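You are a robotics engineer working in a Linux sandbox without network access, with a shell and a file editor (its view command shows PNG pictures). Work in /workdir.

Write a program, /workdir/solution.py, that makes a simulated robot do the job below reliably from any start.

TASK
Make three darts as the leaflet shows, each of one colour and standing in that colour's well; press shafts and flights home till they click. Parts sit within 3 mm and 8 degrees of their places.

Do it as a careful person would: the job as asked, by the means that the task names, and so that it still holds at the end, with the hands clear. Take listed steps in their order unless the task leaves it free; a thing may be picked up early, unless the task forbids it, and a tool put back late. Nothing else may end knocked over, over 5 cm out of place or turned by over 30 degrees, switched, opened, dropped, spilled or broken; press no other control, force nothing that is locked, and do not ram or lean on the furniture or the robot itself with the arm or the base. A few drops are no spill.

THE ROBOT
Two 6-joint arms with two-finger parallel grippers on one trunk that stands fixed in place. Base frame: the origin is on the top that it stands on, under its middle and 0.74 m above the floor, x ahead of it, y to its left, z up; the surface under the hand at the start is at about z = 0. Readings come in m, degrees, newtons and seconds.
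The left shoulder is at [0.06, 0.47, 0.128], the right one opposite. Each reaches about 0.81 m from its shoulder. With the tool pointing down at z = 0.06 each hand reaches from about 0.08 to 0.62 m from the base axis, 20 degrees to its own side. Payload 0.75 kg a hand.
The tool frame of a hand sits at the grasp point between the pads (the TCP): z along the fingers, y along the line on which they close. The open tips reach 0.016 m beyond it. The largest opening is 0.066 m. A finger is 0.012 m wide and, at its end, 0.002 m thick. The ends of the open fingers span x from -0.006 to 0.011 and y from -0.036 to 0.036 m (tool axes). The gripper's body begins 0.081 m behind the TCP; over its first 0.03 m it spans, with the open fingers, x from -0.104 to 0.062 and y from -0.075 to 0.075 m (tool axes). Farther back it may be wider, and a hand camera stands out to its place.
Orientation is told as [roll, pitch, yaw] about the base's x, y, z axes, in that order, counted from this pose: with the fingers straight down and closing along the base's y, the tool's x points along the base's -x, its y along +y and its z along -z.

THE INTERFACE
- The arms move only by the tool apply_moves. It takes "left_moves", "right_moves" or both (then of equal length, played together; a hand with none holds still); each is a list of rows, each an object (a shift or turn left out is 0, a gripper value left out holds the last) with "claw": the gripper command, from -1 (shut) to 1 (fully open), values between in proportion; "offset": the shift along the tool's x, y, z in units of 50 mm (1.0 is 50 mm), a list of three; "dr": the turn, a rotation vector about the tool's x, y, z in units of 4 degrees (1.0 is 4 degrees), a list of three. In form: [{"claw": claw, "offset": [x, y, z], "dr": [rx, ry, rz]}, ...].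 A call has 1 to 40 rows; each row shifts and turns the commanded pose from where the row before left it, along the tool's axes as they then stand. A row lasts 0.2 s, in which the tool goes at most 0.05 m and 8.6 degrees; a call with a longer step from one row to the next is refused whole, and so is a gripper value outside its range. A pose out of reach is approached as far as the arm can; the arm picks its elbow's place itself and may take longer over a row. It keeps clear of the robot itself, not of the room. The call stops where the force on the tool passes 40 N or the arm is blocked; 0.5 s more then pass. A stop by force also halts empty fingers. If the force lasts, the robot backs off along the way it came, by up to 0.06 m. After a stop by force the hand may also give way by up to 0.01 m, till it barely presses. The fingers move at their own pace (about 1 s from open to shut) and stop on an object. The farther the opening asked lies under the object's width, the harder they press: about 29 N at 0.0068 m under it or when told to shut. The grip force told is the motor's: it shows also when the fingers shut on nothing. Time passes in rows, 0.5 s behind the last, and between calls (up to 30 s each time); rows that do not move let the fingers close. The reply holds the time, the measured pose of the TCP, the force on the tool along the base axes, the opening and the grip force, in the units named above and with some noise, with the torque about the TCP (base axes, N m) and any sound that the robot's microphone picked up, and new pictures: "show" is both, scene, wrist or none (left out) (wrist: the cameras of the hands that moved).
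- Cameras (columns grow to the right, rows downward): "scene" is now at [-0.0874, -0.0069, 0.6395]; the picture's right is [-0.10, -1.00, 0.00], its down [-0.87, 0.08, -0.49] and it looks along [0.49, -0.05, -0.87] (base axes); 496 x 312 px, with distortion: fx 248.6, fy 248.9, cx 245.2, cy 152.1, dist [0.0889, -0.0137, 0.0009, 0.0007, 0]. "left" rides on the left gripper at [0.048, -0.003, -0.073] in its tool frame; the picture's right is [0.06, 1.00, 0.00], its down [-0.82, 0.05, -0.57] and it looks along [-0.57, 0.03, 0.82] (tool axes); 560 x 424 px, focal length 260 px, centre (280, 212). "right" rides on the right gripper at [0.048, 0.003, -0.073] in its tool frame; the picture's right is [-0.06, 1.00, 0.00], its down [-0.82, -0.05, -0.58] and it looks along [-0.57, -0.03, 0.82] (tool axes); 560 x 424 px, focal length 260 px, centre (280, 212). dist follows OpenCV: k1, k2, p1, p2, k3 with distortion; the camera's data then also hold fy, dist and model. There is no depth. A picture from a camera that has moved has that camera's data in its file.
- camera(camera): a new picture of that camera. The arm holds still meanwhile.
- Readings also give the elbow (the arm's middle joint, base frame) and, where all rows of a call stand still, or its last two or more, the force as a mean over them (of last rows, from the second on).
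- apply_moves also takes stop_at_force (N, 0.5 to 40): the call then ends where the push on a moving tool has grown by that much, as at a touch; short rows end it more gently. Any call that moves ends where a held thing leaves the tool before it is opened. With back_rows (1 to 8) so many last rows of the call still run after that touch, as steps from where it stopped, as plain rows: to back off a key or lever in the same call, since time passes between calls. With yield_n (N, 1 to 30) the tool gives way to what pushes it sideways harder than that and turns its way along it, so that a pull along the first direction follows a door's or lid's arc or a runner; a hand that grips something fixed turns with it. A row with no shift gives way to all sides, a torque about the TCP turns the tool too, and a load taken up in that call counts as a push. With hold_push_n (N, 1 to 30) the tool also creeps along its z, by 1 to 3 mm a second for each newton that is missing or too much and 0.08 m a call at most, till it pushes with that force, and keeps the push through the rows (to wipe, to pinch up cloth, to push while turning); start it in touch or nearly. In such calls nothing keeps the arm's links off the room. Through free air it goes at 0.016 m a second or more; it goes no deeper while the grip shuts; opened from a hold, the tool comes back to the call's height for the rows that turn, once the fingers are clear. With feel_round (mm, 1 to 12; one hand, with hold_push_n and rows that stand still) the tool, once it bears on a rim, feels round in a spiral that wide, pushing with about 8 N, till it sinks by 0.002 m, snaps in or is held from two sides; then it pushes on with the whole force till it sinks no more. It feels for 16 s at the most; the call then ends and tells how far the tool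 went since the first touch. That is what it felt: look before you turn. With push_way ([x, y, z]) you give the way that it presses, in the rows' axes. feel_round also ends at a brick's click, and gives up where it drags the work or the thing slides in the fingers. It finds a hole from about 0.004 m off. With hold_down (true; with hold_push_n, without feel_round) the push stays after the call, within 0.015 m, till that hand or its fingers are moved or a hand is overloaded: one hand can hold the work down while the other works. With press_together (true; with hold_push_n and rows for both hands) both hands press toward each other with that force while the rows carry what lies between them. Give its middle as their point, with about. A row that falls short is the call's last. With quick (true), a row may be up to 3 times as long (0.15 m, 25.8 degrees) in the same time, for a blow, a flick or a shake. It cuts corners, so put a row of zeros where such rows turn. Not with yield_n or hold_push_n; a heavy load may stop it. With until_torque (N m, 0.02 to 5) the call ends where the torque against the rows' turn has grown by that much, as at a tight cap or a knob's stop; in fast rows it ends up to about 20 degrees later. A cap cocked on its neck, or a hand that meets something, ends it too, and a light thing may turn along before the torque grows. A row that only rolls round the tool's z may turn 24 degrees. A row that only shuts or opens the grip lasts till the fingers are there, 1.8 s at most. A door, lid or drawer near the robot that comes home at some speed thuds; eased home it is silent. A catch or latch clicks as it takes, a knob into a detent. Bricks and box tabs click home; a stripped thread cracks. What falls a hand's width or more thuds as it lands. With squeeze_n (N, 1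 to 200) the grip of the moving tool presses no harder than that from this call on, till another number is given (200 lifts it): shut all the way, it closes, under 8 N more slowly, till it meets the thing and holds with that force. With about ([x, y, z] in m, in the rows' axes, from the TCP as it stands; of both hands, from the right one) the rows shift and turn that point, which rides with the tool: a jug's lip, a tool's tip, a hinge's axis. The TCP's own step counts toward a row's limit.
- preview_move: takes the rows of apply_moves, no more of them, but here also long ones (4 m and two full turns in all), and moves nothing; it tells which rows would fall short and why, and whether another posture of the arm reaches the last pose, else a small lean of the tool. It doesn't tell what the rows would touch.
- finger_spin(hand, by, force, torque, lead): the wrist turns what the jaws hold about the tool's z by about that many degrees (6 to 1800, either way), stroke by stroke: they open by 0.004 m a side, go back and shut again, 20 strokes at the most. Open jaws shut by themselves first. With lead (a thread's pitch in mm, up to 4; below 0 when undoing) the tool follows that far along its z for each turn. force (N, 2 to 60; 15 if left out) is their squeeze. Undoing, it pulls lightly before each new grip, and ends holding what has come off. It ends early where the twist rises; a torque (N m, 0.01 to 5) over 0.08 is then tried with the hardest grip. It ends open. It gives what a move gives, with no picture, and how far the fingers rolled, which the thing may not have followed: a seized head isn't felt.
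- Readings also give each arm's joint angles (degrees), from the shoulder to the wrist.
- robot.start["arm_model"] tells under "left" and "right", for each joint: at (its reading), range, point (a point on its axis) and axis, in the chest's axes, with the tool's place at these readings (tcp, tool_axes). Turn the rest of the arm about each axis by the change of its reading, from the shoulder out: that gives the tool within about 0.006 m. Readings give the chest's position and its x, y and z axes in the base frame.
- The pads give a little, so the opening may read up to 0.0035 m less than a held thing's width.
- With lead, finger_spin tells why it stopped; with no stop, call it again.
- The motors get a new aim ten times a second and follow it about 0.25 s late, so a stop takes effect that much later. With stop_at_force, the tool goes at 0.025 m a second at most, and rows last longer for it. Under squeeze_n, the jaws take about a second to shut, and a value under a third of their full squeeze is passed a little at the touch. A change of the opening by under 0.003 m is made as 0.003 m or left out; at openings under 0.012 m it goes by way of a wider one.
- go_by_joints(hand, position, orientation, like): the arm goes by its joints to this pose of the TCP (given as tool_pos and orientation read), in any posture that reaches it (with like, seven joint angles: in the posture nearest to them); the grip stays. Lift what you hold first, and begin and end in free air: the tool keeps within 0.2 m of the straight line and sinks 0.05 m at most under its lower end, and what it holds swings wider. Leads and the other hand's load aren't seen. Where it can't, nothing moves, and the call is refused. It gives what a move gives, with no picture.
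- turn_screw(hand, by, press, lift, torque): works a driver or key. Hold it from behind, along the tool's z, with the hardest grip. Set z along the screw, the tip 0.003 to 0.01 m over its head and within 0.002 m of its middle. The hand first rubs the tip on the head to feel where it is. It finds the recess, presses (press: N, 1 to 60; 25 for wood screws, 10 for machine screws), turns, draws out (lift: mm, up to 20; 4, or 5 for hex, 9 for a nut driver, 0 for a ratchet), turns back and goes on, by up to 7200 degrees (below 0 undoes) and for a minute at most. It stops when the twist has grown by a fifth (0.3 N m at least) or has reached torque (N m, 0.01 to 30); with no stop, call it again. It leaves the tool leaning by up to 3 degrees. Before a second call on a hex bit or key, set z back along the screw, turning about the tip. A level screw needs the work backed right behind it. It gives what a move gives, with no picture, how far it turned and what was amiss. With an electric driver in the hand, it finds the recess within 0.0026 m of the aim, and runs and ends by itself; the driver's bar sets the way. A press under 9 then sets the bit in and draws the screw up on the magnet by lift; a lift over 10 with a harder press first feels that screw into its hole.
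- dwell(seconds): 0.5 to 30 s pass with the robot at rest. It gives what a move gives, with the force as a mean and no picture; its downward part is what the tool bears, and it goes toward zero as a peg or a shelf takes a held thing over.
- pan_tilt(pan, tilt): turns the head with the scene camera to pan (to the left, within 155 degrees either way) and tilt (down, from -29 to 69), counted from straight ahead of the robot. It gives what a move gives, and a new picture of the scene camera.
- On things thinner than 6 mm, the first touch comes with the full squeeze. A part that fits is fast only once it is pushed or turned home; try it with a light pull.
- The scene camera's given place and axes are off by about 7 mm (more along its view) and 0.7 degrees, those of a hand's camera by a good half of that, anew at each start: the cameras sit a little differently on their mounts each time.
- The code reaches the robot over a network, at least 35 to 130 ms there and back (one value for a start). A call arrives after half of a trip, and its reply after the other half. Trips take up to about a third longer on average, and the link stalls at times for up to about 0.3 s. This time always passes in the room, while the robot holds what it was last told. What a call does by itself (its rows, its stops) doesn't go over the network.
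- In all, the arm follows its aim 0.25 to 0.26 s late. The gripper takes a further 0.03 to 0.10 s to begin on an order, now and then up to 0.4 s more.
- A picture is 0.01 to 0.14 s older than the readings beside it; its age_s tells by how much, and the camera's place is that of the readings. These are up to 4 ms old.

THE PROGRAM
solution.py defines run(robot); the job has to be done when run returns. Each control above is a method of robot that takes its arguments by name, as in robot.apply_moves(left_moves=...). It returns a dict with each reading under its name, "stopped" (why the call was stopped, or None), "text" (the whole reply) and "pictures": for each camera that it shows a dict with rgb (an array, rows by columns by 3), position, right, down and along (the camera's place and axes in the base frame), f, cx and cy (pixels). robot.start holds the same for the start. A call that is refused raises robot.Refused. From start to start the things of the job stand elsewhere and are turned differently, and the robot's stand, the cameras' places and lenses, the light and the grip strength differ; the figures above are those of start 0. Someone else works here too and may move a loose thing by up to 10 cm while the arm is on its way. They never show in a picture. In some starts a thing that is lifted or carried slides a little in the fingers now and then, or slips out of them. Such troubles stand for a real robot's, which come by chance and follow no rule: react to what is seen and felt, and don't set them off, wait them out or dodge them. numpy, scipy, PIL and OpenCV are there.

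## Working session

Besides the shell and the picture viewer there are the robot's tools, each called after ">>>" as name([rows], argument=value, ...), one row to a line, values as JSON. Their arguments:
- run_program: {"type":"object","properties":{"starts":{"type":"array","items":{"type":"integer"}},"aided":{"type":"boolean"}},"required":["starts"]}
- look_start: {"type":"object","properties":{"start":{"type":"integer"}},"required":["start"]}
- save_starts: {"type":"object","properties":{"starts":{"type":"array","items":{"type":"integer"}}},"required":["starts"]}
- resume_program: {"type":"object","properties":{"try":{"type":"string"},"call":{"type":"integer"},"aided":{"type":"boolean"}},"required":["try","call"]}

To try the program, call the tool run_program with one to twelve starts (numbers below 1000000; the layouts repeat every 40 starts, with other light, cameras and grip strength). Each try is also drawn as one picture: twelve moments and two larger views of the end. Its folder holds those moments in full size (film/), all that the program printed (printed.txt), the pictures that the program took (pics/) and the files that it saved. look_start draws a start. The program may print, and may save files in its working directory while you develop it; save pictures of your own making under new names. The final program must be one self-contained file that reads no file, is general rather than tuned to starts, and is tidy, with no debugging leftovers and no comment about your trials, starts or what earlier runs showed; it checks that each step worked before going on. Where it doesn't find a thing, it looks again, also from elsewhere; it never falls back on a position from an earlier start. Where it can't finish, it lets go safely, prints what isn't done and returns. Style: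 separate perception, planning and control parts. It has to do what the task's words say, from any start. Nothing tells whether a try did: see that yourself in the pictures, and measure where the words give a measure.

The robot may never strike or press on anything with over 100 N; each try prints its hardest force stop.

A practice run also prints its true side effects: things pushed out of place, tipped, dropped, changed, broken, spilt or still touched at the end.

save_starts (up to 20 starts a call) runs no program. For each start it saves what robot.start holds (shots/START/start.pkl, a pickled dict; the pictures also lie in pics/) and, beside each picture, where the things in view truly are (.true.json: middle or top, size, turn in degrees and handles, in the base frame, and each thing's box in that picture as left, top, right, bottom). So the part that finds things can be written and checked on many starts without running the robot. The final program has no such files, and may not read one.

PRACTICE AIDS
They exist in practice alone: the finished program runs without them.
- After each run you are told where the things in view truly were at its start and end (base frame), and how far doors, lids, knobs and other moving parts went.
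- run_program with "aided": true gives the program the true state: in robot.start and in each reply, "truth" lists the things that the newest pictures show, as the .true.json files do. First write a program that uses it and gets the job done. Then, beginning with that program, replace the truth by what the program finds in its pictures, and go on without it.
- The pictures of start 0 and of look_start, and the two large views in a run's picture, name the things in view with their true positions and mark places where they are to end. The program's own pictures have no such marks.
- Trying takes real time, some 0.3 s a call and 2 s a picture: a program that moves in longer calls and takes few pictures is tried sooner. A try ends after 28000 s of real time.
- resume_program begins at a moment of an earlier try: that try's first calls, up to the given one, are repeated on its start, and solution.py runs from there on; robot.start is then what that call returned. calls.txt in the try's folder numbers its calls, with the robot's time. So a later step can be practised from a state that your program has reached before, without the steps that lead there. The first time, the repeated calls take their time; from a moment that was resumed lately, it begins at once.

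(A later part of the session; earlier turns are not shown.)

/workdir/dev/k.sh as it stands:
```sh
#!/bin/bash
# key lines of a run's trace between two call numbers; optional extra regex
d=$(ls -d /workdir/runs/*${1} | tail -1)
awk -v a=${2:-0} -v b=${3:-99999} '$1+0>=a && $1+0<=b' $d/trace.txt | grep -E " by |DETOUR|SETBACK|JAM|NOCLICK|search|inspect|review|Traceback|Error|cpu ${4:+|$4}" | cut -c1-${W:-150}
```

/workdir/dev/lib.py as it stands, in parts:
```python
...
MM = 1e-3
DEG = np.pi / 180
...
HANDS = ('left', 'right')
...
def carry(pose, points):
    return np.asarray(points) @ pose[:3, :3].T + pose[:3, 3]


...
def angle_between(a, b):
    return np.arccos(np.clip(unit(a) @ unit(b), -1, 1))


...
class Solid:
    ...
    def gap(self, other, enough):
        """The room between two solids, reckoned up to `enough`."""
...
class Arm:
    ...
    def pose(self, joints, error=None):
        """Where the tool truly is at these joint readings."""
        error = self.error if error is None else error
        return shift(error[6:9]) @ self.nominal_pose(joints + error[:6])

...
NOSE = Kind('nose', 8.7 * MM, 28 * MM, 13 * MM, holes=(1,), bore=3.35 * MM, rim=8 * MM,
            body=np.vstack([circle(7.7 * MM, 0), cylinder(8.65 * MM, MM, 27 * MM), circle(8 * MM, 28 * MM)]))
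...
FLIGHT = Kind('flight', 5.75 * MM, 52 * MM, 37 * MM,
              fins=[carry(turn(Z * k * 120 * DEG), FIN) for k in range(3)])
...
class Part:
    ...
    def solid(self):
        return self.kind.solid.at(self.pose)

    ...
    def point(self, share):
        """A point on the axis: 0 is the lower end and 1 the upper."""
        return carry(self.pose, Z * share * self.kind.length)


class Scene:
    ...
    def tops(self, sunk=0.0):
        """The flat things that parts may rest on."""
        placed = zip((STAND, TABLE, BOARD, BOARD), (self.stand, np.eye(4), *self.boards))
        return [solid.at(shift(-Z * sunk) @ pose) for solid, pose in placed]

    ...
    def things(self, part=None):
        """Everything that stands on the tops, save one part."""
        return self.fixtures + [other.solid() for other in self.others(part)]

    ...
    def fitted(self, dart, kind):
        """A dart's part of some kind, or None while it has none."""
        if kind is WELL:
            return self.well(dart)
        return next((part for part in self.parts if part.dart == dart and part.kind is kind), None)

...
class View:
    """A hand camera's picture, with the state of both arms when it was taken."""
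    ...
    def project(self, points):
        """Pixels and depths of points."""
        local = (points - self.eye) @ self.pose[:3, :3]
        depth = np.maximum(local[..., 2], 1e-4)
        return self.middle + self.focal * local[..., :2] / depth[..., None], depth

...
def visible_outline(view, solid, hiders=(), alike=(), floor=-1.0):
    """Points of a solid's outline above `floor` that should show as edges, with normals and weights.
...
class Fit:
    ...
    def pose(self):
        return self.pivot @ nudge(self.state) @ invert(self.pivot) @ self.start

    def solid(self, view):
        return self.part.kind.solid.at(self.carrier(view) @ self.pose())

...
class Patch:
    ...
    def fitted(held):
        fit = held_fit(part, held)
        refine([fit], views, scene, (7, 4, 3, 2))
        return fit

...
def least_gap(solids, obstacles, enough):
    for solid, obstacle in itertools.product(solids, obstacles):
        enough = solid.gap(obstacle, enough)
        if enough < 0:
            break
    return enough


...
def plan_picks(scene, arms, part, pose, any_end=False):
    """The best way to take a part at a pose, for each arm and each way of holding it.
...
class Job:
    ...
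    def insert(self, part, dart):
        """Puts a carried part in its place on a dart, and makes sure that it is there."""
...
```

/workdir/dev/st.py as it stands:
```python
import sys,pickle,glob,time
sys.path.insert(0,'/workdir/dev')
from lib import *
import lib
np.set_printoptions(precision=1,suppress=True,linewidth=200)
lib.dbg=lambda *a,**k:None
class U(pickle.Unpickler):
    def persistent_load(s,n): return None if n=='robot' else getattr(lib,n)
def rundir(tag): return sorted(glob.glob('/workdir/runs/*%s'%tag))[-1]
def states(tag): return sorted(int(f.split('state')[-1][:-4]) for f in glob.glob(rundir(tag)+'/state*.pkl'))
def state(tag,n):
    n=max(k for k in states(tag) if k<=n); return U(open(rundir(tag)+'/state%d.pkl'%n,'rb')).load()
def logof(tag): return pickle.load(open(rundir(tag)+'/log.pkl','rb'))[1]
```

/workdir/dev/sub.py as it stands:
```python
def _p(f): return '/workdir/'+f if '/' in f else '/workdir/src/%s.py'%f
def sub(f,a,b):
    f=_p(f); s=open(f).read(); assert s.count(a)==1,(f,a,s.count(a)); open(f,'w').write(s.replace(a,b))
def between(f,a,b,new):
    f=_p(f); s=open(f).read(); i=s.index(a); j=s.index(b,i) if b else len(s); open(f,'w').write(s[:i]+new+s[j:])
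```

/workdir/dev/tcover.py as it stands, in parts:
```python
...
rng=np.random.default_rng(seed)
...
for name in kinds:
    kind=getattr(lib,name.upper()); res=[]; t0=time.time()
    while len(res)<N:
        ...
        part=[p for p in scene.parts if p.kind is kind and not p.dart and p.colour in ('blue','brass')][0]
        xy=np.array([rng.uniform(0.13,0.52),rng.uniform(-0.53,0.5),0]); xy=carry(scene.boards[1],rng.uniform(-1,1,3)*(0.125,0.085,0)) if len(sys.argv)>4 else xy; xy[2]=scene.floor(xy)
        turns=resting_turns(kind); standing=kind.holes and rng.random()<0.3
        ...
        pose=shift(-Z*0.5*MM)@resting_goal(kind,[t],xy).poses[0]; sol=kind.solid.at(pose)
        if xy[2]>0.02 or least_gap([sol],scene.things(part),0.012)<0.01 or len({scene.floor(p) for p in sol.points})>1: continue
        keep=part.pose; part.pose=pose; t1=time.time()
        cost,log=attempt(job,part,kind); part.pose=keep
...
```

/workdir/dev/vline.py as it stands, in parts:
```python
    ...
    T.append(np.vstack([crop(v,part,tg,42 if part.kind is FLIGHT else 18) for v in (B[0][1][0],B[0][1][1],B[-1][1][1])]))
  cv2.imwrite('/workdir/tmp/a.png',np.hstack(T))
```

>>> run_program(starts=[21,22,23,24,25,26,27,28,29,30], aided=true)

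```text
start 21: the program ran to its end; ended at 817 s after 548 calls; force stops 0; side effects: none; picture: runs/034_start21/film.png
truly, at the start (base frame, m): dart stand middle [0.268, -0.055, 0.016], turned -86.0 degrees; red dart nose middle [0.429, 0.144, 0.023], turned 133.0 degrees; brass collar middle [0.128, 0.038, 0.006], turned -54.0 degrees; blue dart nose middle [0.354, -0.034, 0.014], turned -37.0 degrees; green dart nose middle [0.182, 0.225, 0.023], turned 55.0 degrees; brass collar middle [0.185, -0.35, 0.015], turned 59.0 degrees; red dart shaft middle [0.387, 0.153, 0.071], turned -92.0 degrees; red dart flight middle [0.344, -0.427, 0.011], turned 102.0 degrees; blue dart shaft middle [0.391, 0.283, 0.071], turned -92.0 degrees; blue dart flight middle [0.441, -0.306, 0.023], turned 128.0 degrees; green dart shaft middle [0.389, 0.218, 0.071], turned -92.0 degrees; green dart flight middle [0.357, -0.185, 0.014], turned 39.0 degrees; dart leaflet middle [0.568, -0.053, 0.133], turned -92.0 degrees; shaft board middle [0.329, 0.22, 0.017], turned -92.0 degrees; flight board middle [0.313, -0.311, 0.011], turned -92.0 degrees
truly, at the end (base frame, m): dart stand middle [0.268, -0.055, 0.016], turned -86.0 degrees; red dart nose middle [0.262, 0.02, 0.036], turned 122.0 degrees; brass collar middle [0.262, 0.02, 0.056], turned -70.0 degrees; blue dart nose middle [0.267, -0.056, 0.036], turned -23.0 degrees; brass collar middle [0.267, -0.056, 0.056], turned 85.0 degrees; green dart nose middle [0.273, -0.13, 0.036], turned 143.0 degrees; brass collar middle [0.273, -0.131, 0.056], turned 14.0 degrees; red dart shaft middle [0.262, 0.02, 0.096], turned -13.0 degrees; red dart flight middle [0.266, 0.022, 0.166], turned 118.0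 degrees; blue dart shaft middle [0.267, -0.056, 0.096], turned 176.0 degrees; blue dart flight middle [0.265, -0.052, 0.166], turned -150.0 degrees; green dart shaft middle [0.273, -0.13, 0.096], turned 115.0 degrees; green dart flight middle [0.274, -0.126, 0.166], turned 164.0 degrees; flight board middle [0.313, -0.311, 0.011], turned -92.0 degrees; shaft board middle [0.328, 0.221, 0.017], turned -92.0 degrees; dart leaflet middle [0.568, -0.053, 0.133], turned -92.0 degrees
Setback with the red dart: the red nose is not where it was.
All three darts are made.

start 22: the program ran to its end; ended at 711 s after 479 calls; force stops 0; side effects: none; picture: runs/034_start22/film.png
truly, at the start (base frame, m): dart stand middle [0.277, -0.024, 0.016], turned -89.0 degrees; red dart nose middle [0.416, 0.164, 0.023], turned -1.0 degrees; brass collar middle [0.403, -0.256, 0.015], turned -67.0 degrees; blue dart nose middle [0.55, 0.397, 0.014], turned -108.0 degrees; green dart nose middle [0.36, 0.07, 0.014], turned 33.0 degrees; brass collar middle [0.232, -0.204, 0.015], turned 119.0 degrees; red dart shaft middle [0.387, 0.155, 0.071], turned -91.0 degrees; red dart flight middle [0.394, -0.062, 0.014], turned -73.0 degrees; blue dart shaft middle [0.39, 0.285, 0.071], turned -91.0 degrees; blue dart flight middle [0.411, 0.025, 0.014], turned 129.0 degrees; green dart shaft middle [0.388, 0.22, 0.071], turned -91.0 degrees; green dart flight middle [0.264, -0.448, 0.007], turned 37.0 degrees; shaft board middle [0.328, 0.221, 0.017], turned -91.0 degrees; flight board middle [0.315, -0.31, 0.011], turned -91.0 degrees; dart leaflet middle [0.568, -0.051, 0.133], turned -91.0 degrees
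truly, at the end (base frame, m): dart stand middle [0.277, -0.024, 0.016], turned -89.0 degrees; red dart nose middle [0.276, 0.051, 0.036], turned 1.0 degrees; brass collar middle [0.279, -0.099, 0.056], turned -173.0 degrees; blue dart nose middle [0.277, -0.024, 0.036], turned -106.0 degrees; green dart nose middle [0.279, -0.1, 0.036], turned 125.0 degrees; brass collar middle [0.277, -0.025, 0.056], turned -57.0 degrees; red dart shaft middle [0.276, 0.051, 0.096], turned 180.0 degrees; red dart flight middle [0.273, 0.054, 0.166], turned -135.0 degrees; blue dart shaft middle [0.277, -0.024, 0.096], turned 2.0 degrees; blue dart flight middle [0.279, -0.029, 0.166], turned 25.0 degrees; green dart shaft middle [0.279, -0.099, 0.096], turned -15.0 degrees; green dart flight middle [0.277, -0.096, 0.166], turned -149.0 degrees; flight board middle [0.315, -0.31, 0.011], turned -91.0 degrees; shaft board middle [0.328, 0.221, 0.017], turned -91.0 degrees; dart leaflet middle [0.568, -0.051, 0.133], turned -91.0 degrees
All three darts are made.

start 23: the program ran to its end; ended at 909 s after 600 calls; force stops 0; side effects: none; picture: runs/034_start23/film.png
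truly, at the start (base frame, m): dart stand middle [0.296, -0.03, 0.016], turned -98.0 degrees; red dart nose middle [0.157, 0.008, 0.014], turned -54.0 degrees; brass collar middle [0.431, -0.3, 0.015], turned 135.0 degrees; blue dart nose middle [0.363, 0.183, 0.023], turned -10.0 degrees; brass collar middle [0.215, -0.281, 0.015], turned -89.0 degrees; green dart nose middle [0.157, 0.175, 0.009], turned 89.0 degrees; brass collar middle [0.176, -0.309, 0.007], turned -86.0 degrees; red dart shaft middle [0.389, 0.161, 0.071], turned -89.0 degrees; red dart flight middle [0.304, -0.396, 0.023], turned -72.0 degrees; blue dart shaft middle [0.388, 0.291, 0.071], turned -90.0 degrees; blue dart flight middle [0.4, -0.438, 0.014], turned -170.0 degrees; green dart shaft middle [0.389, 0.226, 0.071], turned -89.0 degrees; green dart flight middle [0.31, -0.255, 0.023], turned -116.0 degrees; shaft board middle [0.329, 0.226, 0.017], turned -90.0 degrees; flight board middle [0.333, -0.306, 0.011], turned -89.0 degrees; dart leaflet middle [0.577, -0.038, 0.133], turned -89.0 degrees
truly, at the end (base frame, m): dart stand middle [0.295, -0.029, 0.016], turned -98.0 degrees; red dart nose middle [0.306, 0.045, 0.036], turned 64.0 degrees; brass collar middle [0.284, -0.103, 0.056], turned 164.0 degrees; blue dart nose middle [0.294, -0.029, 0.036], turned -161.0 degrees; brass collar middle [0.294, -0.029, 0.056], turned 163.0 degrees; green dart nose middle [0.284, -0.103, 0.036], turned 66.0 degrees; brass collar middle [0.306, 0.045, 0.056], turned 80.0 degrees; red dart shaft middle [0.306, 0.045, 0.096], turned -15.0 degrees; red dart flight middle [0.308, 0.049, 0.166], turned 152.0 degrees; blue dart shaft middle [0.294, -0.029, 0.096], turned -3.0 degrees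; blue dart flight middle [0.298, -0.026, 0.166], turned 133.0 degrees; green dart shaft middle [0.284, -0.103, 0.096], turned -13.0 degrees; green dart flight middle [0.287, -0.1, 0.166], turned 136.0 degrees; flight board middle [0.333, -0.306, 0.011], turned -89.0 degrees; shaft board middle [0.328, 0.226, 0.017], turned -90.0 degrees; dart leaflet middle [0.577, -0.038, 0.133], turned -89.0 degrees
Setback with the green dart: the green nose is not seen where it should be.
All three darts are made.

start 24: the program ran to its end; ended at 637 s after 456 calls; force stops 0; side effects: none; picture: runs/034_start24/film.png
truly, at the start (base frame, m): dart stand middle [0.293, -0.025, 0.016], turned -83.0 degrees; red dart nose middle [0.433, 0.409, 0.014], turned -102.0 degrees; brass collar middle [0.298, -0.385, 0.015], turned 3.0 degrees; blue dart nose middle [0.197, 0.205, 0.023], turned 177.0 degrees; brass collar middle [0.148, 0.071, 0.006], turned -178.0 degrees; green dart nose middle [0.17, 0.028, 0.014], turned -152.0 degrees; brass collar middle [0.426, -0.071, 0.006], turned -96.0 degrees; red dart shaft middle [0.379, 0.165, 0.071], turned -92.0 degrees; red dart flight middle [0.405, -0.281, 0.023], turned -103.0 degrees; blue dart shaft middle [0.383, 0.295, 0.071], turned -92.0 degrees; blue dart flight middle [0.169, -0.1, 0.014], turned -143.0 degrees; green dart shaft middle [0.381, 0.23, 0.071], turned -92.0 degrees; green dart flight middle [0.425, -0.346, 0.023], turned 159.0 degrees; shaft board middle [0.32, 0.232, 0.017], turned -92.0 degrees; dart leaflet middle [0.559, -0.041, 0.133], turned -92.0 degrees; flight board middle [0.305, -0.299, 0.011], turned -92.0 degrees
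truly, at the end (base frame, m): dart stand middle [0.293, -0.025, 0.016], turned -83.0 degrees; red dart nose middle [0.284, 0.05, 0.036], turned 46.0 degrees; brass collar middle [0.302, -0.1, 0.056], turned 44.0 degrees; blue dart nose middle [0.294, -0.025, 0.036], turned 12.0 degrees; green dart nose middle [0.302, -0.1, 0.036], turned -94.0 degrees; brass collar middle [0.294, -0.025, 0.056], turned 98.0 degrees; red dart shaft middle [0.284, 0.05, 0.096], turned -28.0 degrees; red dart flight middle [0.285, 0.054, 0.166], turned 172.0 degrees; blue dart shaft middle [0.294, -0.025, 0.096], turned -6.0 degrees; blue dart flight middle [0.292, -0.029, 0.166], turned -18.0 degrees; green dart shaft middle [0.302, -0.1, 0.096], turned -105.0 degrees; green dart flight middle [0.304, -0.096, 0.166], turned 160.0 degrees; flight board middle [0.305, -0.299, 0.011], turned -92.0 degrees; shaft board middle [0.32, 0.232, 0.017], turned -92.0 degrees; dart leaflet middle [0.559, -0.041, 0.133], turned -92.0 degrees
All three darts are made.

start 25: the program ran to its end; ended at 857 s after 587 calls; force stops 0; side effects: none; picture: runs/034_start25/film.png
truly, at the start (base frame, m): dart stand middle [0.242, -0.009, 0.016], turned -84.0 degrees; red dart nose middle [0.341, 0.437, 0.014], turned -92.0 degrees; brass collar middle [0.346, -0.464, 0.006], turned -11.0 degrees; blue dart nose middle [0.2, 0.309, 0.023], turned 47.0 degrees; brass collar middle [0.355, 0.065, 0.006], turned 124.0 degrees; green dart nose middle [0.27, 0.188, 0.023], turned 177.0 degrees; brass collar middle [0.193, -0.303, 0.015], turned 69.0 degrees; red dart shaft middle [0.375, 0.173, 0.071], turned -89.0 degrees; red dart flight middle [0.395, -0.116, 0.014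], turned 50.0 degrees; blue dart shaft middle [0.373, 0.303, 0.071], turned -89.0 degrees; blue dart flight middle [0.238, -0.167, 0.007], turned -55.0 degrees; green dart shaft middle [0.374, 0.238, 0.071], turned -89.0 degrees; green dart flight middle [0.194, -0.171, 0.014], turned -62.0 degrees; shaft board middle [0.314, 0.238, 0.017], turned -89.0 degrees; dart leaflet middle [0.563, -0.026, 0.133], turned -89.0 degrees; flight board middle [0.32, -0.293, 0.011], turned -89.0 degrees
truly, at the end (base frame, m): dart stand middle [0.242, -0.009, 0.016], turned -84.0 degrees; red dart nose middle [0.235, 0.065, 0.036], turned -95.0 degrees; brass collar middle [0.243, -0.01, 0.056], turned -68.0 degrees; blue dart nose middle [0.243, -0.01, 0.036], turned 151.0 degrees; brass collar middle [0.249, -0.084, 0.056], turned 151.0 degrees; green dart nose middle [0.25, -0.084, 0.036], turned -16.0 degrees; red dart shaft middle [0.235, 0.065, 0.096], turned 164.0 degrees; red dart flight middle [0.232, 0.068, 0.166], turned -132.0 degrees; blue dart shaft middle [0.243, -0.01, 0.096], turned -60.0 degrees; blue dart flight middle [0.24, -0.007, 0.166], turned -136.0 degrees; green dart shaft middle [0.25, -0.084, 0.096], turned -32.0 degrees; green dart flight middle [0.25, -0.079, 0.166], turned 175.0 degrees; flight board middle [0.32, -0.293, 0.011], turned -89.0 degrees; shaft board middle [0.313, 0.238, 0.017], turned -89.0 degrees; dart leaflet middle [0.563, -0.026, 0.133], turned -89.0 degrees
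Setback with the red dart: the red flight is not where it was.
All three darts are made.

start 26: the program ran to its end; ended at 796 s after 508 calls; force stops 0; side effects: none; picture: runs/034_start26/film.png
truly, at the start (base frame, m): dart stand middle [0.245, -0.024, 0.016], turned -92.0 degrees; red dart nose middle [0.438, 0.282, 0.023], turned 43.0 degrees; blue dart nose middle [0.125, 0.042, 0.014], turned 83.0 degrees; brass collar middle [0.192, -0.343, 0.015], turned 34.0 degrees; green dart nose middle [0.297, 0.353, 0.023], turned 68.0 degrees; brass collar middle [0.453, -0.299, 0.015], turned 120.0 degrees; red dart shaft middle [0.369, 0.187, 0.071], turned -87.0 degrees; red dart flight middle [0.359, -0.121, 0.014], turned 75.0 degrees; blue dart shaft middle [0.362, 0.316, 0.071], turned -87.0 degrees; blue dart flight middle [0.353, -0.449, 0.014], turned 158.0 degrees; green dart shaft middle [0.366, 0.251, 0.071], turned -87.0 degrees; green dart flight middle [0.419, 0.004, 0.014], turned -162.0 degrees; shaft board middle [0.305, 0.248, 0.017], turned -87.0 degrees; flight board middle [0.337, -0.282, 0.011], turned -87.0 degrees; dart leaflet middle [0.567, -0.003, 0.133], turned -87.0 degrees
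truly, at the end (base frame, m): dart stand middle [0.245, -0.024, 0.016], turned -92.0 degrees; red dart nose middle [0.248, 0.051, 0.036], turned 44.0 degrees; brass collar middle [0.245, -0.024, 0.056], turned -136.0 degrees; blue dart nose middle [0.245, -0.024, 0.036], turned 82.0 degrees; brass collar middle [0.249, 0.051, 0.056], turned -42.0 degrees; green dart nose middle [0.242, -0.098, 0.036], turned 58.0 degrees; brass collar middle [0.242, -0.099, 0.056], turned 150.0 degrees; red dart shaft middle [0.248, 0.051, 0.096], turned 135.0 degrees; red dart flight middle [0.251, 0.055, 0.166], turned 147.0 degrees; blue dart shaft middle [0.245, -0.024, 0.096], turned -150.0 degrees; blue dart flight middle [0.248, -0.021, 0.166], turned 137.0 degrees; green dart shaft middle [0.242, -0.098, 0.096], turned 119.0 degrees; green dart flight middle [0.241, -0.103, 0.166], turned -4.0 degrees; flight board middle [0.337, -0.282, 0.011], turned -87.0 degrees; shaft board middle [0.305, 0.248, 0.017], turned -87.0 degrees; dart leaflet middle [0.567, -0.003, 0.133], turned -87.0 degrees
Setback with the blue dart: the brass collar is not where it was.
All three darts are made.

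start 27: the program ran to its end; ended at 797 s after 545 calls; force stops 0; side effects: none; picture: runs/034_start27/film.png
truly, at the start (base frame, m): dart stand middle [0.295, -0.03, 0.016], turned -85.0 degrees; red dart nose middle [0.388, -0.056, 0.014], turned -87.0 degrees; brass collar middle [0.378, 0.016, 0.006], turned 0.0 degrees; blue dart nose middle [0.415, 0.338, 0.023], turned -77.0 degrees; green dart nose middle [0.265, 0.175, 0.023], turned -162.0 degrees; brass collar middle [0.38, -0.186, 0.015], turned 177.0 degrees; red dart shaft middle [0.389, 0.181, 0.071], turned -89.0 degrees; red dart flight middle [0.463, -0.269, 0.023], turned 159.0 degrees; blue dart shaft middle [0.386, 0.311, 0.071], turned -89.0 degrees; blue dart flight middle [0.24, -0.249, 0.023], turned 58.0 degrees; green dart shaft middle [0.388, 0.246, 0.071], turned -89.0 degrees; green dart flight middle [0.288, -0.416, 0.009], turned -28.0 degrees; shaft board middle [0.327, 0.245, 0.017], turned -89.0 degrees; dart leaflet middle [0.581, -0.015, 0.133], turned -88.0 degrees; flight board middle [0.341, -0.286, 0.011], turned -88.0 degrees
truly, at the end (base frame, m): dart stand middle [0.295, -0.03, 0.016], turned -85.0 degrees; red dart nose middle [0.29, 0.045, 0.036], turned -72.0 degrees; brass collar middle [0.289, 0.045, 0.056], turned -14.0 degrees; blue dart nose middle [0.295, -0.03, 0.036], turned -4.0 degrees; brass collar middle [0.301, -0.104, 0.056], turned 153.0 degrees; green dart nose middle [0.301, -0.104, 0.036], turned 87.0 degrees; brass collar middle [0.295, -0.03, 0.056], turned 104.0 degrees; red dart shaft middle [0.29, 0.045, 0.096], turned 151.0 degrees; red dart flight middle [0.287, 0.049, 0.166], turned -147.0 degrees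; blue dart shaft middle [0.295, -0.03, 0.096], turned -3.0 degrees; blue dart flight middle [0.297, -0.026, 0.166], turned 161.0 degrees; green dart shaft middle [0.301, -0.104, 0.096], turned -5.0 degrees; green dart flight middle [0.305, -0.103, 0.166], turned 108.0 degrees; flight board middle [0.341, -0.286, 0.011], turned -88.0 degrees; shaft board middle [0.327, 0.245, 0.017], turned -89.0 degrees; dart leaflet middle [0.581, -0.015, 0.133], turned -88.0 degrees
Setback with the green dart: the green nose is not seen where it should be.
All three darts are made.

start 28: the program ran to its end; ended at 1070 s after 786 calls; force stops 0; side effects: none; picture: runs/034_start28/film.png
truly, at the start (base frame, m): dart stand middle [0.276, -0.019, 0.016], turned -92.0 degrees; red dart nose middle [0.419, 0.436, 0.014], turned 22.0 degrees; brass collar middle [0.17, -0.006, 0.006], turned -112.0 degrees; blue dart nose middle [0.22, 0.325, 0.023], turned 38.0 degrees; brass collar middle [0.328, -0.444, 0.006], turned -57.0 degrees; green dart nose middle [0.437, 0.098, 0.014], turned 97.0 degrees; brass collar middle [0.173, -0.192, 0.015], turned -156.0 degrees; red dart shaft middle [0.38, 0.173, 0.071], turned -90.0 degrees; red dart flight middle [0.292, -0.163, 0.007], turned -120.0 degrees; blue dart shaft middle [0.38, 0.303, 0.071], turned -90.0 degrees; blue dart flight middle [0.426, -0.155, 0.007], turned -112.0 degrees; green dart shaft middle [0.38, 0.238, 0.071], turned -90.0 degrees; green dart flight middle [0.382, -0.05, 0.014], turned -149.0 degrees; shaft board middle [0.32, 0.238, 0.017], turned -90.0 degrees; dart leaflet middle [0.566, -0.028, 0.133], turned -90.0 degrees; flight board middle [0.32, -0.293, 0.011], turned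 -90.0 degrees
truly, at the end (base frame, m): dart stand middle [0.276, -0.019, 0.016], turned -92.0 degrees; red dart nose middle [0.279, 0.056, 0.036], turned 172.0 degrees; blue dart nose middle [0.275, -0.019, 0.036], turned 99.0 degrees; brass collar middle [0.272, -0.094, 0.056], turned 17.0 degrees; green dart nose middle [0.272, -0.094, 0.036], turned -53.0 degrees; brass collar middle [0.275, -0.018, 0.056], turned 42.0 degrees; red dart shaft middle [0.279, 0.056, 0.096], turned -14.0 degrees; red dart flight middle [0.292, -0.163, 0.007], turned -120.0 degrees; blue dart shaft middle [0.275, -0.019, 0.096], turned -16.0 degrees; blue dart flight middle [0.28, -0.019, 0.166], turned 89.0 degrees; green dart shaft middle [0.272, -0.094, 0.096], turned -30.0 degrees; green dart flight middle [0.273, -0.089, 0.166], turned 174.0 degrees; flight board middle [0.32, -0.293, 0.011], turned -90.0 degrees; shaft board middle [0.319, 0.238, 0.017], turned -90.0 degrees; dart leaflet middle [0.566, -0.028, 0.133], turned -90.0 degrees
Setback with the blue dart: the right hand finds no clear way.
Setback with the red dart: no hand can take the red flight to its place.
Setback with the red dart: no hand can take the red flight to its place.
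Setback with the red dart: no hand can take the red flight to its place.
Setback with the red dart: no hand can take the red flight to its place.
Setback with the red dart: no hand can take the red flight to its place.
Setback with the red dart: no hand can take the red flight to its place.
Setback with the red dart: no hand can take the red flight to its place.
Setback with the red dart: no hand can take the red flight to its place.
Setback with the red dart: no hand can take the red flight to its place.
Setback with the red dart: no hand can take the red flight to its place.
Setback with the red dart: no hand can take the red flight to its place.
Setback with the red dart: no hand can take the red flight to its place.
Not done: the red dart still needs its flight.

start 29: the program ran to its end; ended at 769 s after 499 calls; force stops 0; side effects: none; picture: runs/034_start29/film.png
truly, at the start (base frame, m): dart stand middle [0.272, -0.031, 0.016], turned -99.0 degrees; red dart nose middle [0.206, 0.198, 0.023], turned -158.0 degrees; blue dart nose middle [0.462, 0.345, 0.023], turned -16.0 degrees; brass collar middle [0.288, -0.488, 0.006], turned 144.0 degrees; green dart nose middle [0.178, -0.003, 0.014], turned 99.0 degrees; brass collar middle [0.31, -0.19, 0.015], turned 18.0 degrees; red dart shaft middle [0.38, 0.173, 0.071], turned -90.0 degrees; red dart flight middle [0.426, -0.376, 0.023], turned 131.0 degrees; blue dart shaft middle [0.38, 0.303, 0.071], turned -90.0 degrees; blue dart flight middle [0.383, -0.14, 0.014], turned 39.0 degrees; green dart shaft middle [0.38, 0.238, 0.071], turned -90.0 degrees; green dart flight middle [0.209, -0.249, 0.023], turned 103.0 degrees; shaft board middle [0.32, 0.238, 0.017], turned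 -90.0 degrees; dart leaflet middle [0.566, -0.028, 0.133], turned -90.0 degrees; flight board middle [0.32, -0.293, 0.011], turned -90.0 degrees
truly, at the end (base frame, m): dart stand middle [0.272, -0.031, 0.016], turned -99.0 degrees; red dart nose middle [0.283, 0.043, 0.036], turned -164.0 degrees; brass collar middle [0.261, -0.105, 0.056], turned 93.0 degrees; blue dart nose middle [0.272, -0.031, 0.036], turned -15.0 degrees; brass collar middle [0.284, 0.043, 0.056], turned -19.0 degrees; green dart nose middle [0.261, -0.105, 0.036], turned 102.0 degrees; brass collar middle [0.271, -0.031, 0.056], turned 32.0 degrees; red dart shaft middle [0.283, 0.043, 0.096], turned 160.0 degrees; red dart flight middle [0.286, 0.047, 0.166], turned 149.0 degrees; blue dart shaft middle [0.272, -0.031, 0.096], turned 118.0 degrees; blue dart flight middle [0.275, -0.028, 0.166], turned 134.0 degrees; green dart shaft middle [0.261, -0.105, 0.096], turned -134.0 degrees; green dart flight middle [0.262, -0.101, 0.166], turned 161.0 degrees; flight board middle [0.32, -0.293, 0.011], turned -90.0 degrees; shaft board middle [0.319, 0.239, 0.017], turned -90.0 degrees; dart leaflet middle [0.566, -0.028, 0.133], turned -90.0 degrees
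Setback with the green dart: the right hand finds no clear way.
All three darts are made.

start 30: the program ran to its end; ended at 768 s after 537 calls; force stops 0; side effects: none; picture: runs/034_start30/film.png
truly, at the start (base frame, m): dart stand middle [0.257, -0.031, 0.016], turned -91.0 degrees; red dart nose middle [0.411, 0.054, 0.014], turned -5.0 degrees; blue dart nose middle [0.345, 0.036, 0.014], turned 78.0 degrees; brass collar middle [0.33, -0.244, 0.015], turned 172.0 degrees; green dart nose middle [0.172, -0.041, 0.014], turned 58.0 degrees; red dart shaft middle [0.38, 0.173, 0.071], turned -90.0 degrees; red dart flight middle [0.177, -0.289, 0.023], turned -85.0 degrees; blue dart shaft middle [0.38, 0.303, 0.071], turned -90.0 degrees; blue dart flight middle [0.325, -0.425, 0.007], turned -87.0 degrees; green dart shaft middle [0.38, 0.238, 0.071], turned -90.0 degrees; green dart flight middle [0.409, -0.126, 0.014], turned 151.0 degrees; shaft board middle [0.32, 0.238, 0.017], turned -90.0 degrees; flight board middle [0.32, -0.293, 0.011], turned -90.0 degrees; dart leaflet middle [0.566, -0.028, 0.133], turned -90.0 degrees
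truly, at the end (base frame, m): dart stand middle [0.257, -0.031, 0.016], turned -91.0 degrees; red dart nose middle [0.259, 0.043, 0.036], turned -3.0 degrees; brass collar middle [0.255, -0.106, 0.056], turned 18.0 degrees; blue dart nose middle [0.257, -0.032, 0.036], turned 78.0 degrees; brass collar middle [0.257, -0.031, 0.056], turned -33.0 degrees; green dart nose middle [0.255, -0.106, 0.036], turned 61.0 degrees; brass collar middle [0.259, 0.044, 0.056], turned 132.0 degrees; red dart shaft middle [0.259, 0.043, 0.096], turned 150.0 degrees; red dart flight middle [0.263, 0.045, 0.166], turned 106.0 degrees; blue dart shaft middle [0.257, -0.032, 0.096], turned -60.0 degrees; blue dart flight middle [0.262, -0.032, 0.166], turned 90.0 degrees; green dart shaft middle [0.255, -0.106, 0.096], turned -88.0 degrees; green dart flight middle [0.257, -0.11, 0.166], turned 29.0 degrees; flight board middle [0.319, -0.292, 0.011], turned -90.0 degrees; shaft board middle [0.318, 0.239, 0.017], turned -90.0 degrees; dart leaflet middle [0.566, -0.028, 0.133], turned -90.0 degrees
All three darts are made.
```

```bash
cd /workdir && cat > dev/endchk.py <<'E'
# endchk.py tags : last seen truth of the collars and summary (aided runs)
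from st import *
for tag in sys.argv[1:]:
    log=logof(tag); best=None
    for i in range(len(log)-1,0,-1):
        c=[t for t in log[i][2].get('truth',[]) if 'collar' in t['name']]
        if len(c)==3: print(tag,i,'of',len(log),[t['centre'] for t in c]); break
E
cd dev && ./py endchk.py 034_start22 034_start24 034_start25 034_start28; cd ..; for s in 21 23 25 26 27 28 29; do echo == $s; W=150 dev/k.sh 034_start$s | grep -E "SETBACK|JAM|NOCL|search" | head -8; done; cat > tmp/f.py <<'E'
import sys; sys.path.insert(0,'/workdir/dev')
from st import *
tag='034_start28'; print(states(tag)); log=logof(tag)
S=[state(tag,s) for s in states(tag)[-4:]]
for job in [s[0] for s in S if len(s)==1]:
    scene=job.scene
    part=[p for p in scene.parts if p.kind is FLIGHT and p.colour=='red'][0]
    print(part.point(0)/MM,part.point(1)/MM,np.round(part.pose[:3,2],2),np.round(part.pose[:3,0],2),'stand gap',part.solid().gap(scene.tops()[0],0.1)/MM,'board gap',part.solid().gap(scene.tops()[3],0.1)/MM, scene.stand[:3,3]/MM)
    for ae in (False,True): print([(p.station.arm.hand[0],round(p.cost,1),round(angle_between(Z,-p.held[:3,2])/DEG)) for p in plan_picks(scene,job.arms,part,part.pose,ae)])
E
dev/py tmp/f.py
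```

```text
034_start22 478 of 479 [[0.279, -0.099, 0.056], [0.276, 0.051, 0.056], [0.277, -0.025, 0.056]]
034_start24 455 of 456 [[0.302, -0.1, 0.056], [0.284, 0.05, 0.056], [0.294, -0.025, 0.056]]
034_start25 586 of 587 [[0.243, -0.01, 0.056], [0.249, -0.084, 0.056], [0.235, 0.065, 0.056]]
034_start28 785 of 786 [[0.279, 0.056, 0.056], [0.272, -0.094, 0.056], [0.275, -0.018, 0.056]]
== 21
 116 159.9 SETBACK red nose the red nose is not where it was 
 122 166.3   search red nose [429.5 146.9  33.5] 1 [432.2 232.2  22.6] None
 473 700.8   search blue flight [ 435.6 -261.6   33.5] 1 [ 408.  -268.6   15.5] None
== 23
  78 110.3   search green nose [222.  186.1  33.5] 1 [223.5 199.4  17. ] None
 193 300.0 SETBACK green shaft the green nose is not seen where it should be 
 385 578.6   search brass collar [ 142.8 -170.1   25. ] 1 [ 140.5 -174.1    7.2] None
 547 827.5   search red flight [ 321.5 -325.1   33.5] 1 [ 313.2 -346.5   23.2] None
== 25
 442 640.3   search blue flight [ 147.  -125.6   25. ] 1 [ 156.5 -148.8    8.9] None
 505 743.3   search red flight [ 379.1 -104.9   25. ] 1 [ 361.  -124.9   16.1] None
 509 749.9 SETBACK red flight the red flight is not where it was 
 515 755.6   search red flight [ 361.  -124.9   25. ] 1 [ 360.6 -125.    14.4] None
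 536 780.6   search red flight [362.  -97.6  25. ] 1 [ 353.3 -129.4    8.3] None
== 26
 296 448.7 SETBACK blue collar the brass collar is not where it was 
 301 453.1   search brass collar [ 464.9 -267.4   33.5] 1 [ 374.5 -246.9   13.8] None
== 27
 171 247.7 SETBACK green shaft the green nose is not seen where it should be 
 409 585.5   search green flight [ 342.5 -300.1   33.5] 1 [ 333.5 -322.4   16.9] None
 503 728.6   search red flight [ 458.  -235.7   33.5] 1 [ 431.6 -245.1   16.8] None
== 28
 396 582.4   search blue flight [ 380.7 -108.2   25. ] 1 [ 366.  -128.4   15.2] None
 404 595.1 SETBACK blue flight the right hand finds no clear way 
 426 618.8   search blue flight [365.2 -98.4  25. ] 1 [ 364.7 -126.4    8.4] None
 464 678.4 SETBACK red flight no hand can take the red flight to its place 
 466 681.4 SETBACK red flight no hand can take the red flight to its place 
 526 752.9 SETBACK red flight no hand can take the red flight to its place 
 528 758.9 SETBACK red flight no hand can take the red flight to its place 
 588 825.4 SETBACK red flight no hand can take the red flight to its place 
== 29
 260 373.6 SETBACK green collar the right hand finds no clear way 
[56, 77, 85, 106, 114, 131, 139, 170, 183, 202, 213, 232, 242, 260, 274, 295, 307, 329, 341, 362, 373, 407, 454, 464, 466, 526, 528, 588, 590, 650, 652, 712, 714, 774, 776]
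[ 313.3 -175.4    6. ] [ 271.1 -145.2    8.9] [-0.8  0.6  0.1] [-0.5 -0.7 -0.5] stand gap 3.8060116595730817 board gap 4.421774325456595 [273.9 -20.4   0. ]
[]
[]
[ 313.3 -175.4    6. ] [ 271.1 -145.2    8.9] [-0.8  0.6  0.1] [-0.5 -0.7 -0.5] stand gap 3.8060116595730817 board gap 4.421774325456595 [273.9 -20.4   0. ]
[]
[]
[ 313.4 -175.4    6.2] [ 271.  -145.6    9.3] [-0.8  0.6  0.1] [-0.5 -0.7 -0.5] stand gap 3.9716284049360686 board gap 4.180569528297373 [273.8 -20.5   0. ]
[]
[]
[ 313.4 -175.4    6.2] [ 271.  -145.6    9.3] [-0.8  0.6  0.1] [-0.5 -0.7 -0.5] stand gap 3.9716284049360686 board gap 4.180569528297373 [273.8 -20.5   0. ]
[]
[]
```

View /workdir/runs/034_start28/film.png

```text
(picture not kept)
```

```bash
cd /workdir && cat > tmp/e.py <<'E'
from sub import *
sub('dev/tcover.py',"xy=carry(scene.boards[1],rng.uniform(-1,1,3)*(0.125,0.085,0)) if len(sys.argv)>4 else xy;","xy=carry(scene.boards[1],rng.uniform(-1,1,3)*(0.125,0.085,0)) if sys.argv[4:]==['board'] else xy;")
sub('dev/tcover.py',"        keep=part.pose;","""        near=least_gap([sol],scene.things(part)+scene.tops()[:1],.2)
        if near<0.003 or sys.argv[4:]==['near'] and near>0.025: skipped+=near>0.025; continue
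        keep=part.pose;""")
sub('dev/tcover.py',"least_gap([sol],scene.things(part),0.012)<0.01 or ","")
sub('dev/tcover.py',"res=[]; t0","res=[]; skipped=0; t0")
sub('dev/tcover.py',"'of',N,","'of',N,'(+%d far)'%skipped,")
E
dev/py tmp/e.py; cd dev; (timeout 570 ./py tcover.py flight 120 1 near > ../tmp/c1.txt &  timeout 570 ./py tcover.py nose,collar 90 2 near > ../tmp/c2.txt; wait); cat ../tmp/c1.txt ../tmp/c2.txt
```

```text
flight at [ 140. -357.    0.] axis [ 0.  -1.   0.1] cost inf [] 1s near: stand 200 things 6
flight at [210.5 -82.6   0. ] axis [ 0.7 -0.7  0.1] cost inf [] 2s near: stand 6 things 39
flight at [ 206.9 -462.9    0. ] axis [-1.   0.3  0.1] cost inf [] 1s near: stand 200 things 11
flight at [189.9  60.9   0. ] axis [ 0.9 -0.5  0.1] cost 22 [] 2s near: stand 10 things 33
flight at [ 198.7 -460.4    0. ] axis [-0.9 -0.4  0.1] cost inf [] 1s near: stand 200 things 4
flight fail 4 of 120 (+207 far) 155s
nose at [196.7  70.    0. ] axis [ 0.  0. -1.] cost inf [] 4s near: stand 17 things 148
nose fail 1 of 90 (+140 far) 123s
collar at [ 182.9 -374.8    8.5] axis [0. 0. 1.] cost inf [] 1s near: stand 200 things 6
collar at [ 397.4 -138.6    0. ] axis [-0.9 -0.5  0. ] cost inf [] 1s near: stand 60 things 11
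collar fail 2 of 90 (+214 far) 166s
```

```bash
cd /workdir && awk '$1+0>=180 && $1+0<=200' runs/034_start23/trace.txt | cut -c1-190; echo;  awk '$1+0>=160 && $1+0<=177' runs/034_start27/trace.txt | cut -c1-190; W=150 dev/k.sh 034_start25 480 600 reach
```

```text
 180 278.6   reach True moved 0.4 turned 0.2 [ 4.  -0.  50.1]
 182 281.9    settle [-1.2 -0.4 -1.9]
 183 283.7    settle [ 0.7 -0.4 -0.1]
 184 284.5   reach True moved 0.5 turned 0.3 [-0.4 -0.7 -0.5] | err [-9.4  1.8 -1.1] t0
 185 285.8   grip 4.60 25.70 purchase 23.38
 187 287.0   travel right 1 [ 22. -10.  94.   0.  92.   0.] 22.00
 189 289.7   travel left 2 [-67.9  29.7  60.7  -5.2  53.    8. ] 22.00
 191 293.7   travel right 1 [  33.9   42.7   70.6   50.2  107.2 -127.5] 22.00
 193 300.0     register dark [-3.5  3.4] 10.60 0.41
 193 300.0     held first 0.81 0.31
 193 300.0     held best 0.81 0.31 10
 193 300.0    purchase 23.25
 193 300.0     register green [-0.1 -0.4] 70.96 0.77
 193 300.0     support green shaft [8.  8.4] [76, 92] [ 1.3  0.1 -1.9] [ 0.  -0.3  0. ]
 193 300.0     support green nose [0.  2.9] [43] [ 2.3 -0.5 -3.8] [ 0.7  4.3 -0. ]
 193 300.0 SETBACK green shaft the green nose is not seen where it should be 
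 196 303.1 saved 196
 197 303.1   travel right 1 [ 22. -10.  94.   0.  92.   0.] 22.00
 199 308.0   travel left 1 [-68.   31.2  58.2  -4.9  54.6   7.7] 22.00

 161 233.2    settle [-0.2 -0.1  0.3]
 162 233.9   reach True moved 0.1 turned 0.0 [0.6 0.1 0.1] | err [ 5.6 -1.6 -1.4] t0
 163 235.1   grip 4.50 32.90 purchase 22.25
 165 236.3   travel right 1 [ 22. -10.  94.   0.  92.   0.] 22.00
 167 239.6   travel left 2 [-68.5  33.7  54.1   6.5  60.5 -11.6] 22.00
 169 243.8   travel right 1 [ 50.8 -26.7 142.9  41.9  41.7  12.1] 22.00
 171 247.7     register dark [1.8 2.2] 28.46 0.80
 171 247.7     held first 0.93 0.41
 171 247.7     held best 0.93 0.41 10
 171 247.7    purchase 23.00
 171 247.7     register green [0.8 0.3] 76.06 0.98
 171 247.7     support green shaft [9.  9.6] [89, 78] [-0.1  0.  -1. ] [-0.   0.1  0. ]
 171 247.7     support green nose [0.  1.9] [25] [-0.8 -0.6 -0.8] [ 0.4 -1.4  0. ]
 171 247.7 SETBACK green shaft the green nose is not seen where it should be 
 174 250.6 saved 174
 175 250.6   travel left 1 [-68.5  33.1  55.5   6.7  59.  -11.8] 22.00
 177 251.4   travel right 1 [ 49.9 -26.6 142.7  42.2  42.3  11.2] 22.00
 485 710.5 red flight DETOUR 11.22 0.04 False
 489 721.4   reach True moved 1.7 turned 0.7 [ 0.4  2.3 46.3]
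 492 725.1   reach True moved 0.6 turned 0.5 [-0.7  0.   0.9] | err [4.8 5.1 2.3] t84
 505 743.3   search red flight [ 379.1 -104.9   25. ] 1 [ 361.  -124.9   16.1] None
 505 743.3 red flight DETOUR 17.96 1.01 False
 509 749.9   reach False moved 0.0 turned 0.0 [ 6.8 -0.2 47.2]
 509 749.9 SETBACK red flight the red flight is not where it was 
 515 755.6   search red flight [ 361.  -124.9   25. ] 1 [ 360.6 -125.    14.4] None
 515 755.6 red flight DETOUR 6.98 0.16 False
 519 760.5   reach True moved 1.1 turned 1.5 [ 3.9  1.1 48.1]
 524 768.0   reach True moved 1.0 turned 0.6 [-0.2  0.6 -1.2] | err [8.4 5.7 1.1] t84
 536 780.6   search red flight [362.  -97.6  25. ] 1 [ 353.3 -129.4    8.3] None
 536 780.6 red flight by right cost 5.4 tilt 54.00
 540 787.6   reach True moved 2.5 turned 2.1 [-8.6  0.7 44.3]
 544 793.0   reach True moved 1.5 turned 0.6 [ 0.6  0.2 -0.7] | err [1.9 2.5 1.1] t87
```

```bash
cd /workdir && cat > tmp/f.py <<'E'
import sys; sys.path.insert(0,'/workdir/dev')
from st import *
T=[]
def tile(v,sols,c,R=70,S=3,label=''):
    im=np.ascontiguousarray(v.image[...,::-1]); cc=v.project(c)[0]
    M=np.array([[S,0,(R-cc[0])*S],[0,S,(R-cc[1])*S]],float); t=cv2.warpAffine(im,M,(2*R*S,2*R*S),flags=cv2.INTER_CUBIC)
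    for so in sols:
      for q in v.project(visible_outline(v,so)[0])[0]:
        x,y=(M@np.r_[q,1]).round().astype(int)
        if 0<=x<2*R*S and 0<=y<2*R*S: t[y,x]=255
    cv2.putText(t,label,(2,14),0,0.5,(0,255,255),1); return t
for tag,s,c in (('034_start23',196,193),('034_start27',174,171)):
    log=logof(tag); job=state(tag,s)[0]; nose=job.scene.fitted('green',NOSE)
    for h in HANDS:
        v=View(log[c-1][2],h,job.arms,job.rig.gains[h]); T.append(tile(v,[nose.solid()],nose.point(1),label='%d %s'%(c,h)))
    print(nose.point(0.5)/MM,[t for t in log[c-1][2]['truth'] if t['name'] in('green dart nose','dart stand')][:2], job.scene.stand[:3,3]/MM)
tag='034_start25'; log=logof(tag); job=state(tag,515)[0]; fl=[p for p in job.scene.parts if p.kind is FLIGHT and p.colour=='red'][0]
for c in (505,509):
    v=View(log[c-1][2],'right',job.arms,job.rig.gains['right']); T.append(tile(v,[fl.solid()],fl.point(.5),label=str(c)))
cv2.imwrite('tmp/a.png',np.vstack([np.hstack(T[:3]),np.hstack(T[3:])]))
E
dev/py tmp/f.py
```

```text
[ 276.8 -102.3   36. ] [{'name': 'dart stand', 'centre': [0.295, -0.029, 0.016], 'size': [0.23, 0.08, 0.032], 'yaw': -98.0, 'tilt': 0, 'foot_top_z': [0.0, 0.032]}, {'name': 'green dart nose', 'centre': [0.284, -0.104, 0.036], 'size': [0.018, 0.018, 0.028], 'yaw': 64.0, 'tilt': 0, 'foot_top_z': [0.022, 0.05]}] [286.9 -28.    0. ]
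[ 306.1 -106.6   36. ] [{'name': 'dart stand', 'centre': [0.295, -0.03, 0.016], 'size': [0.23, 0.08, 0.032], 'yaw': -85.0, 'tilt': 0, 'foot_top_z': [0.0, 0.032]}, {'name': 'green dart nose', 'centre': [0.301, -0.105, 0.036], 'size': [0.018, 0.018, 0.028], 'yaw': 89.0, 'tilt': 0, 'foot_top_z': [0.022, 0.05]}] [300.4 -31.8   0. ]
```

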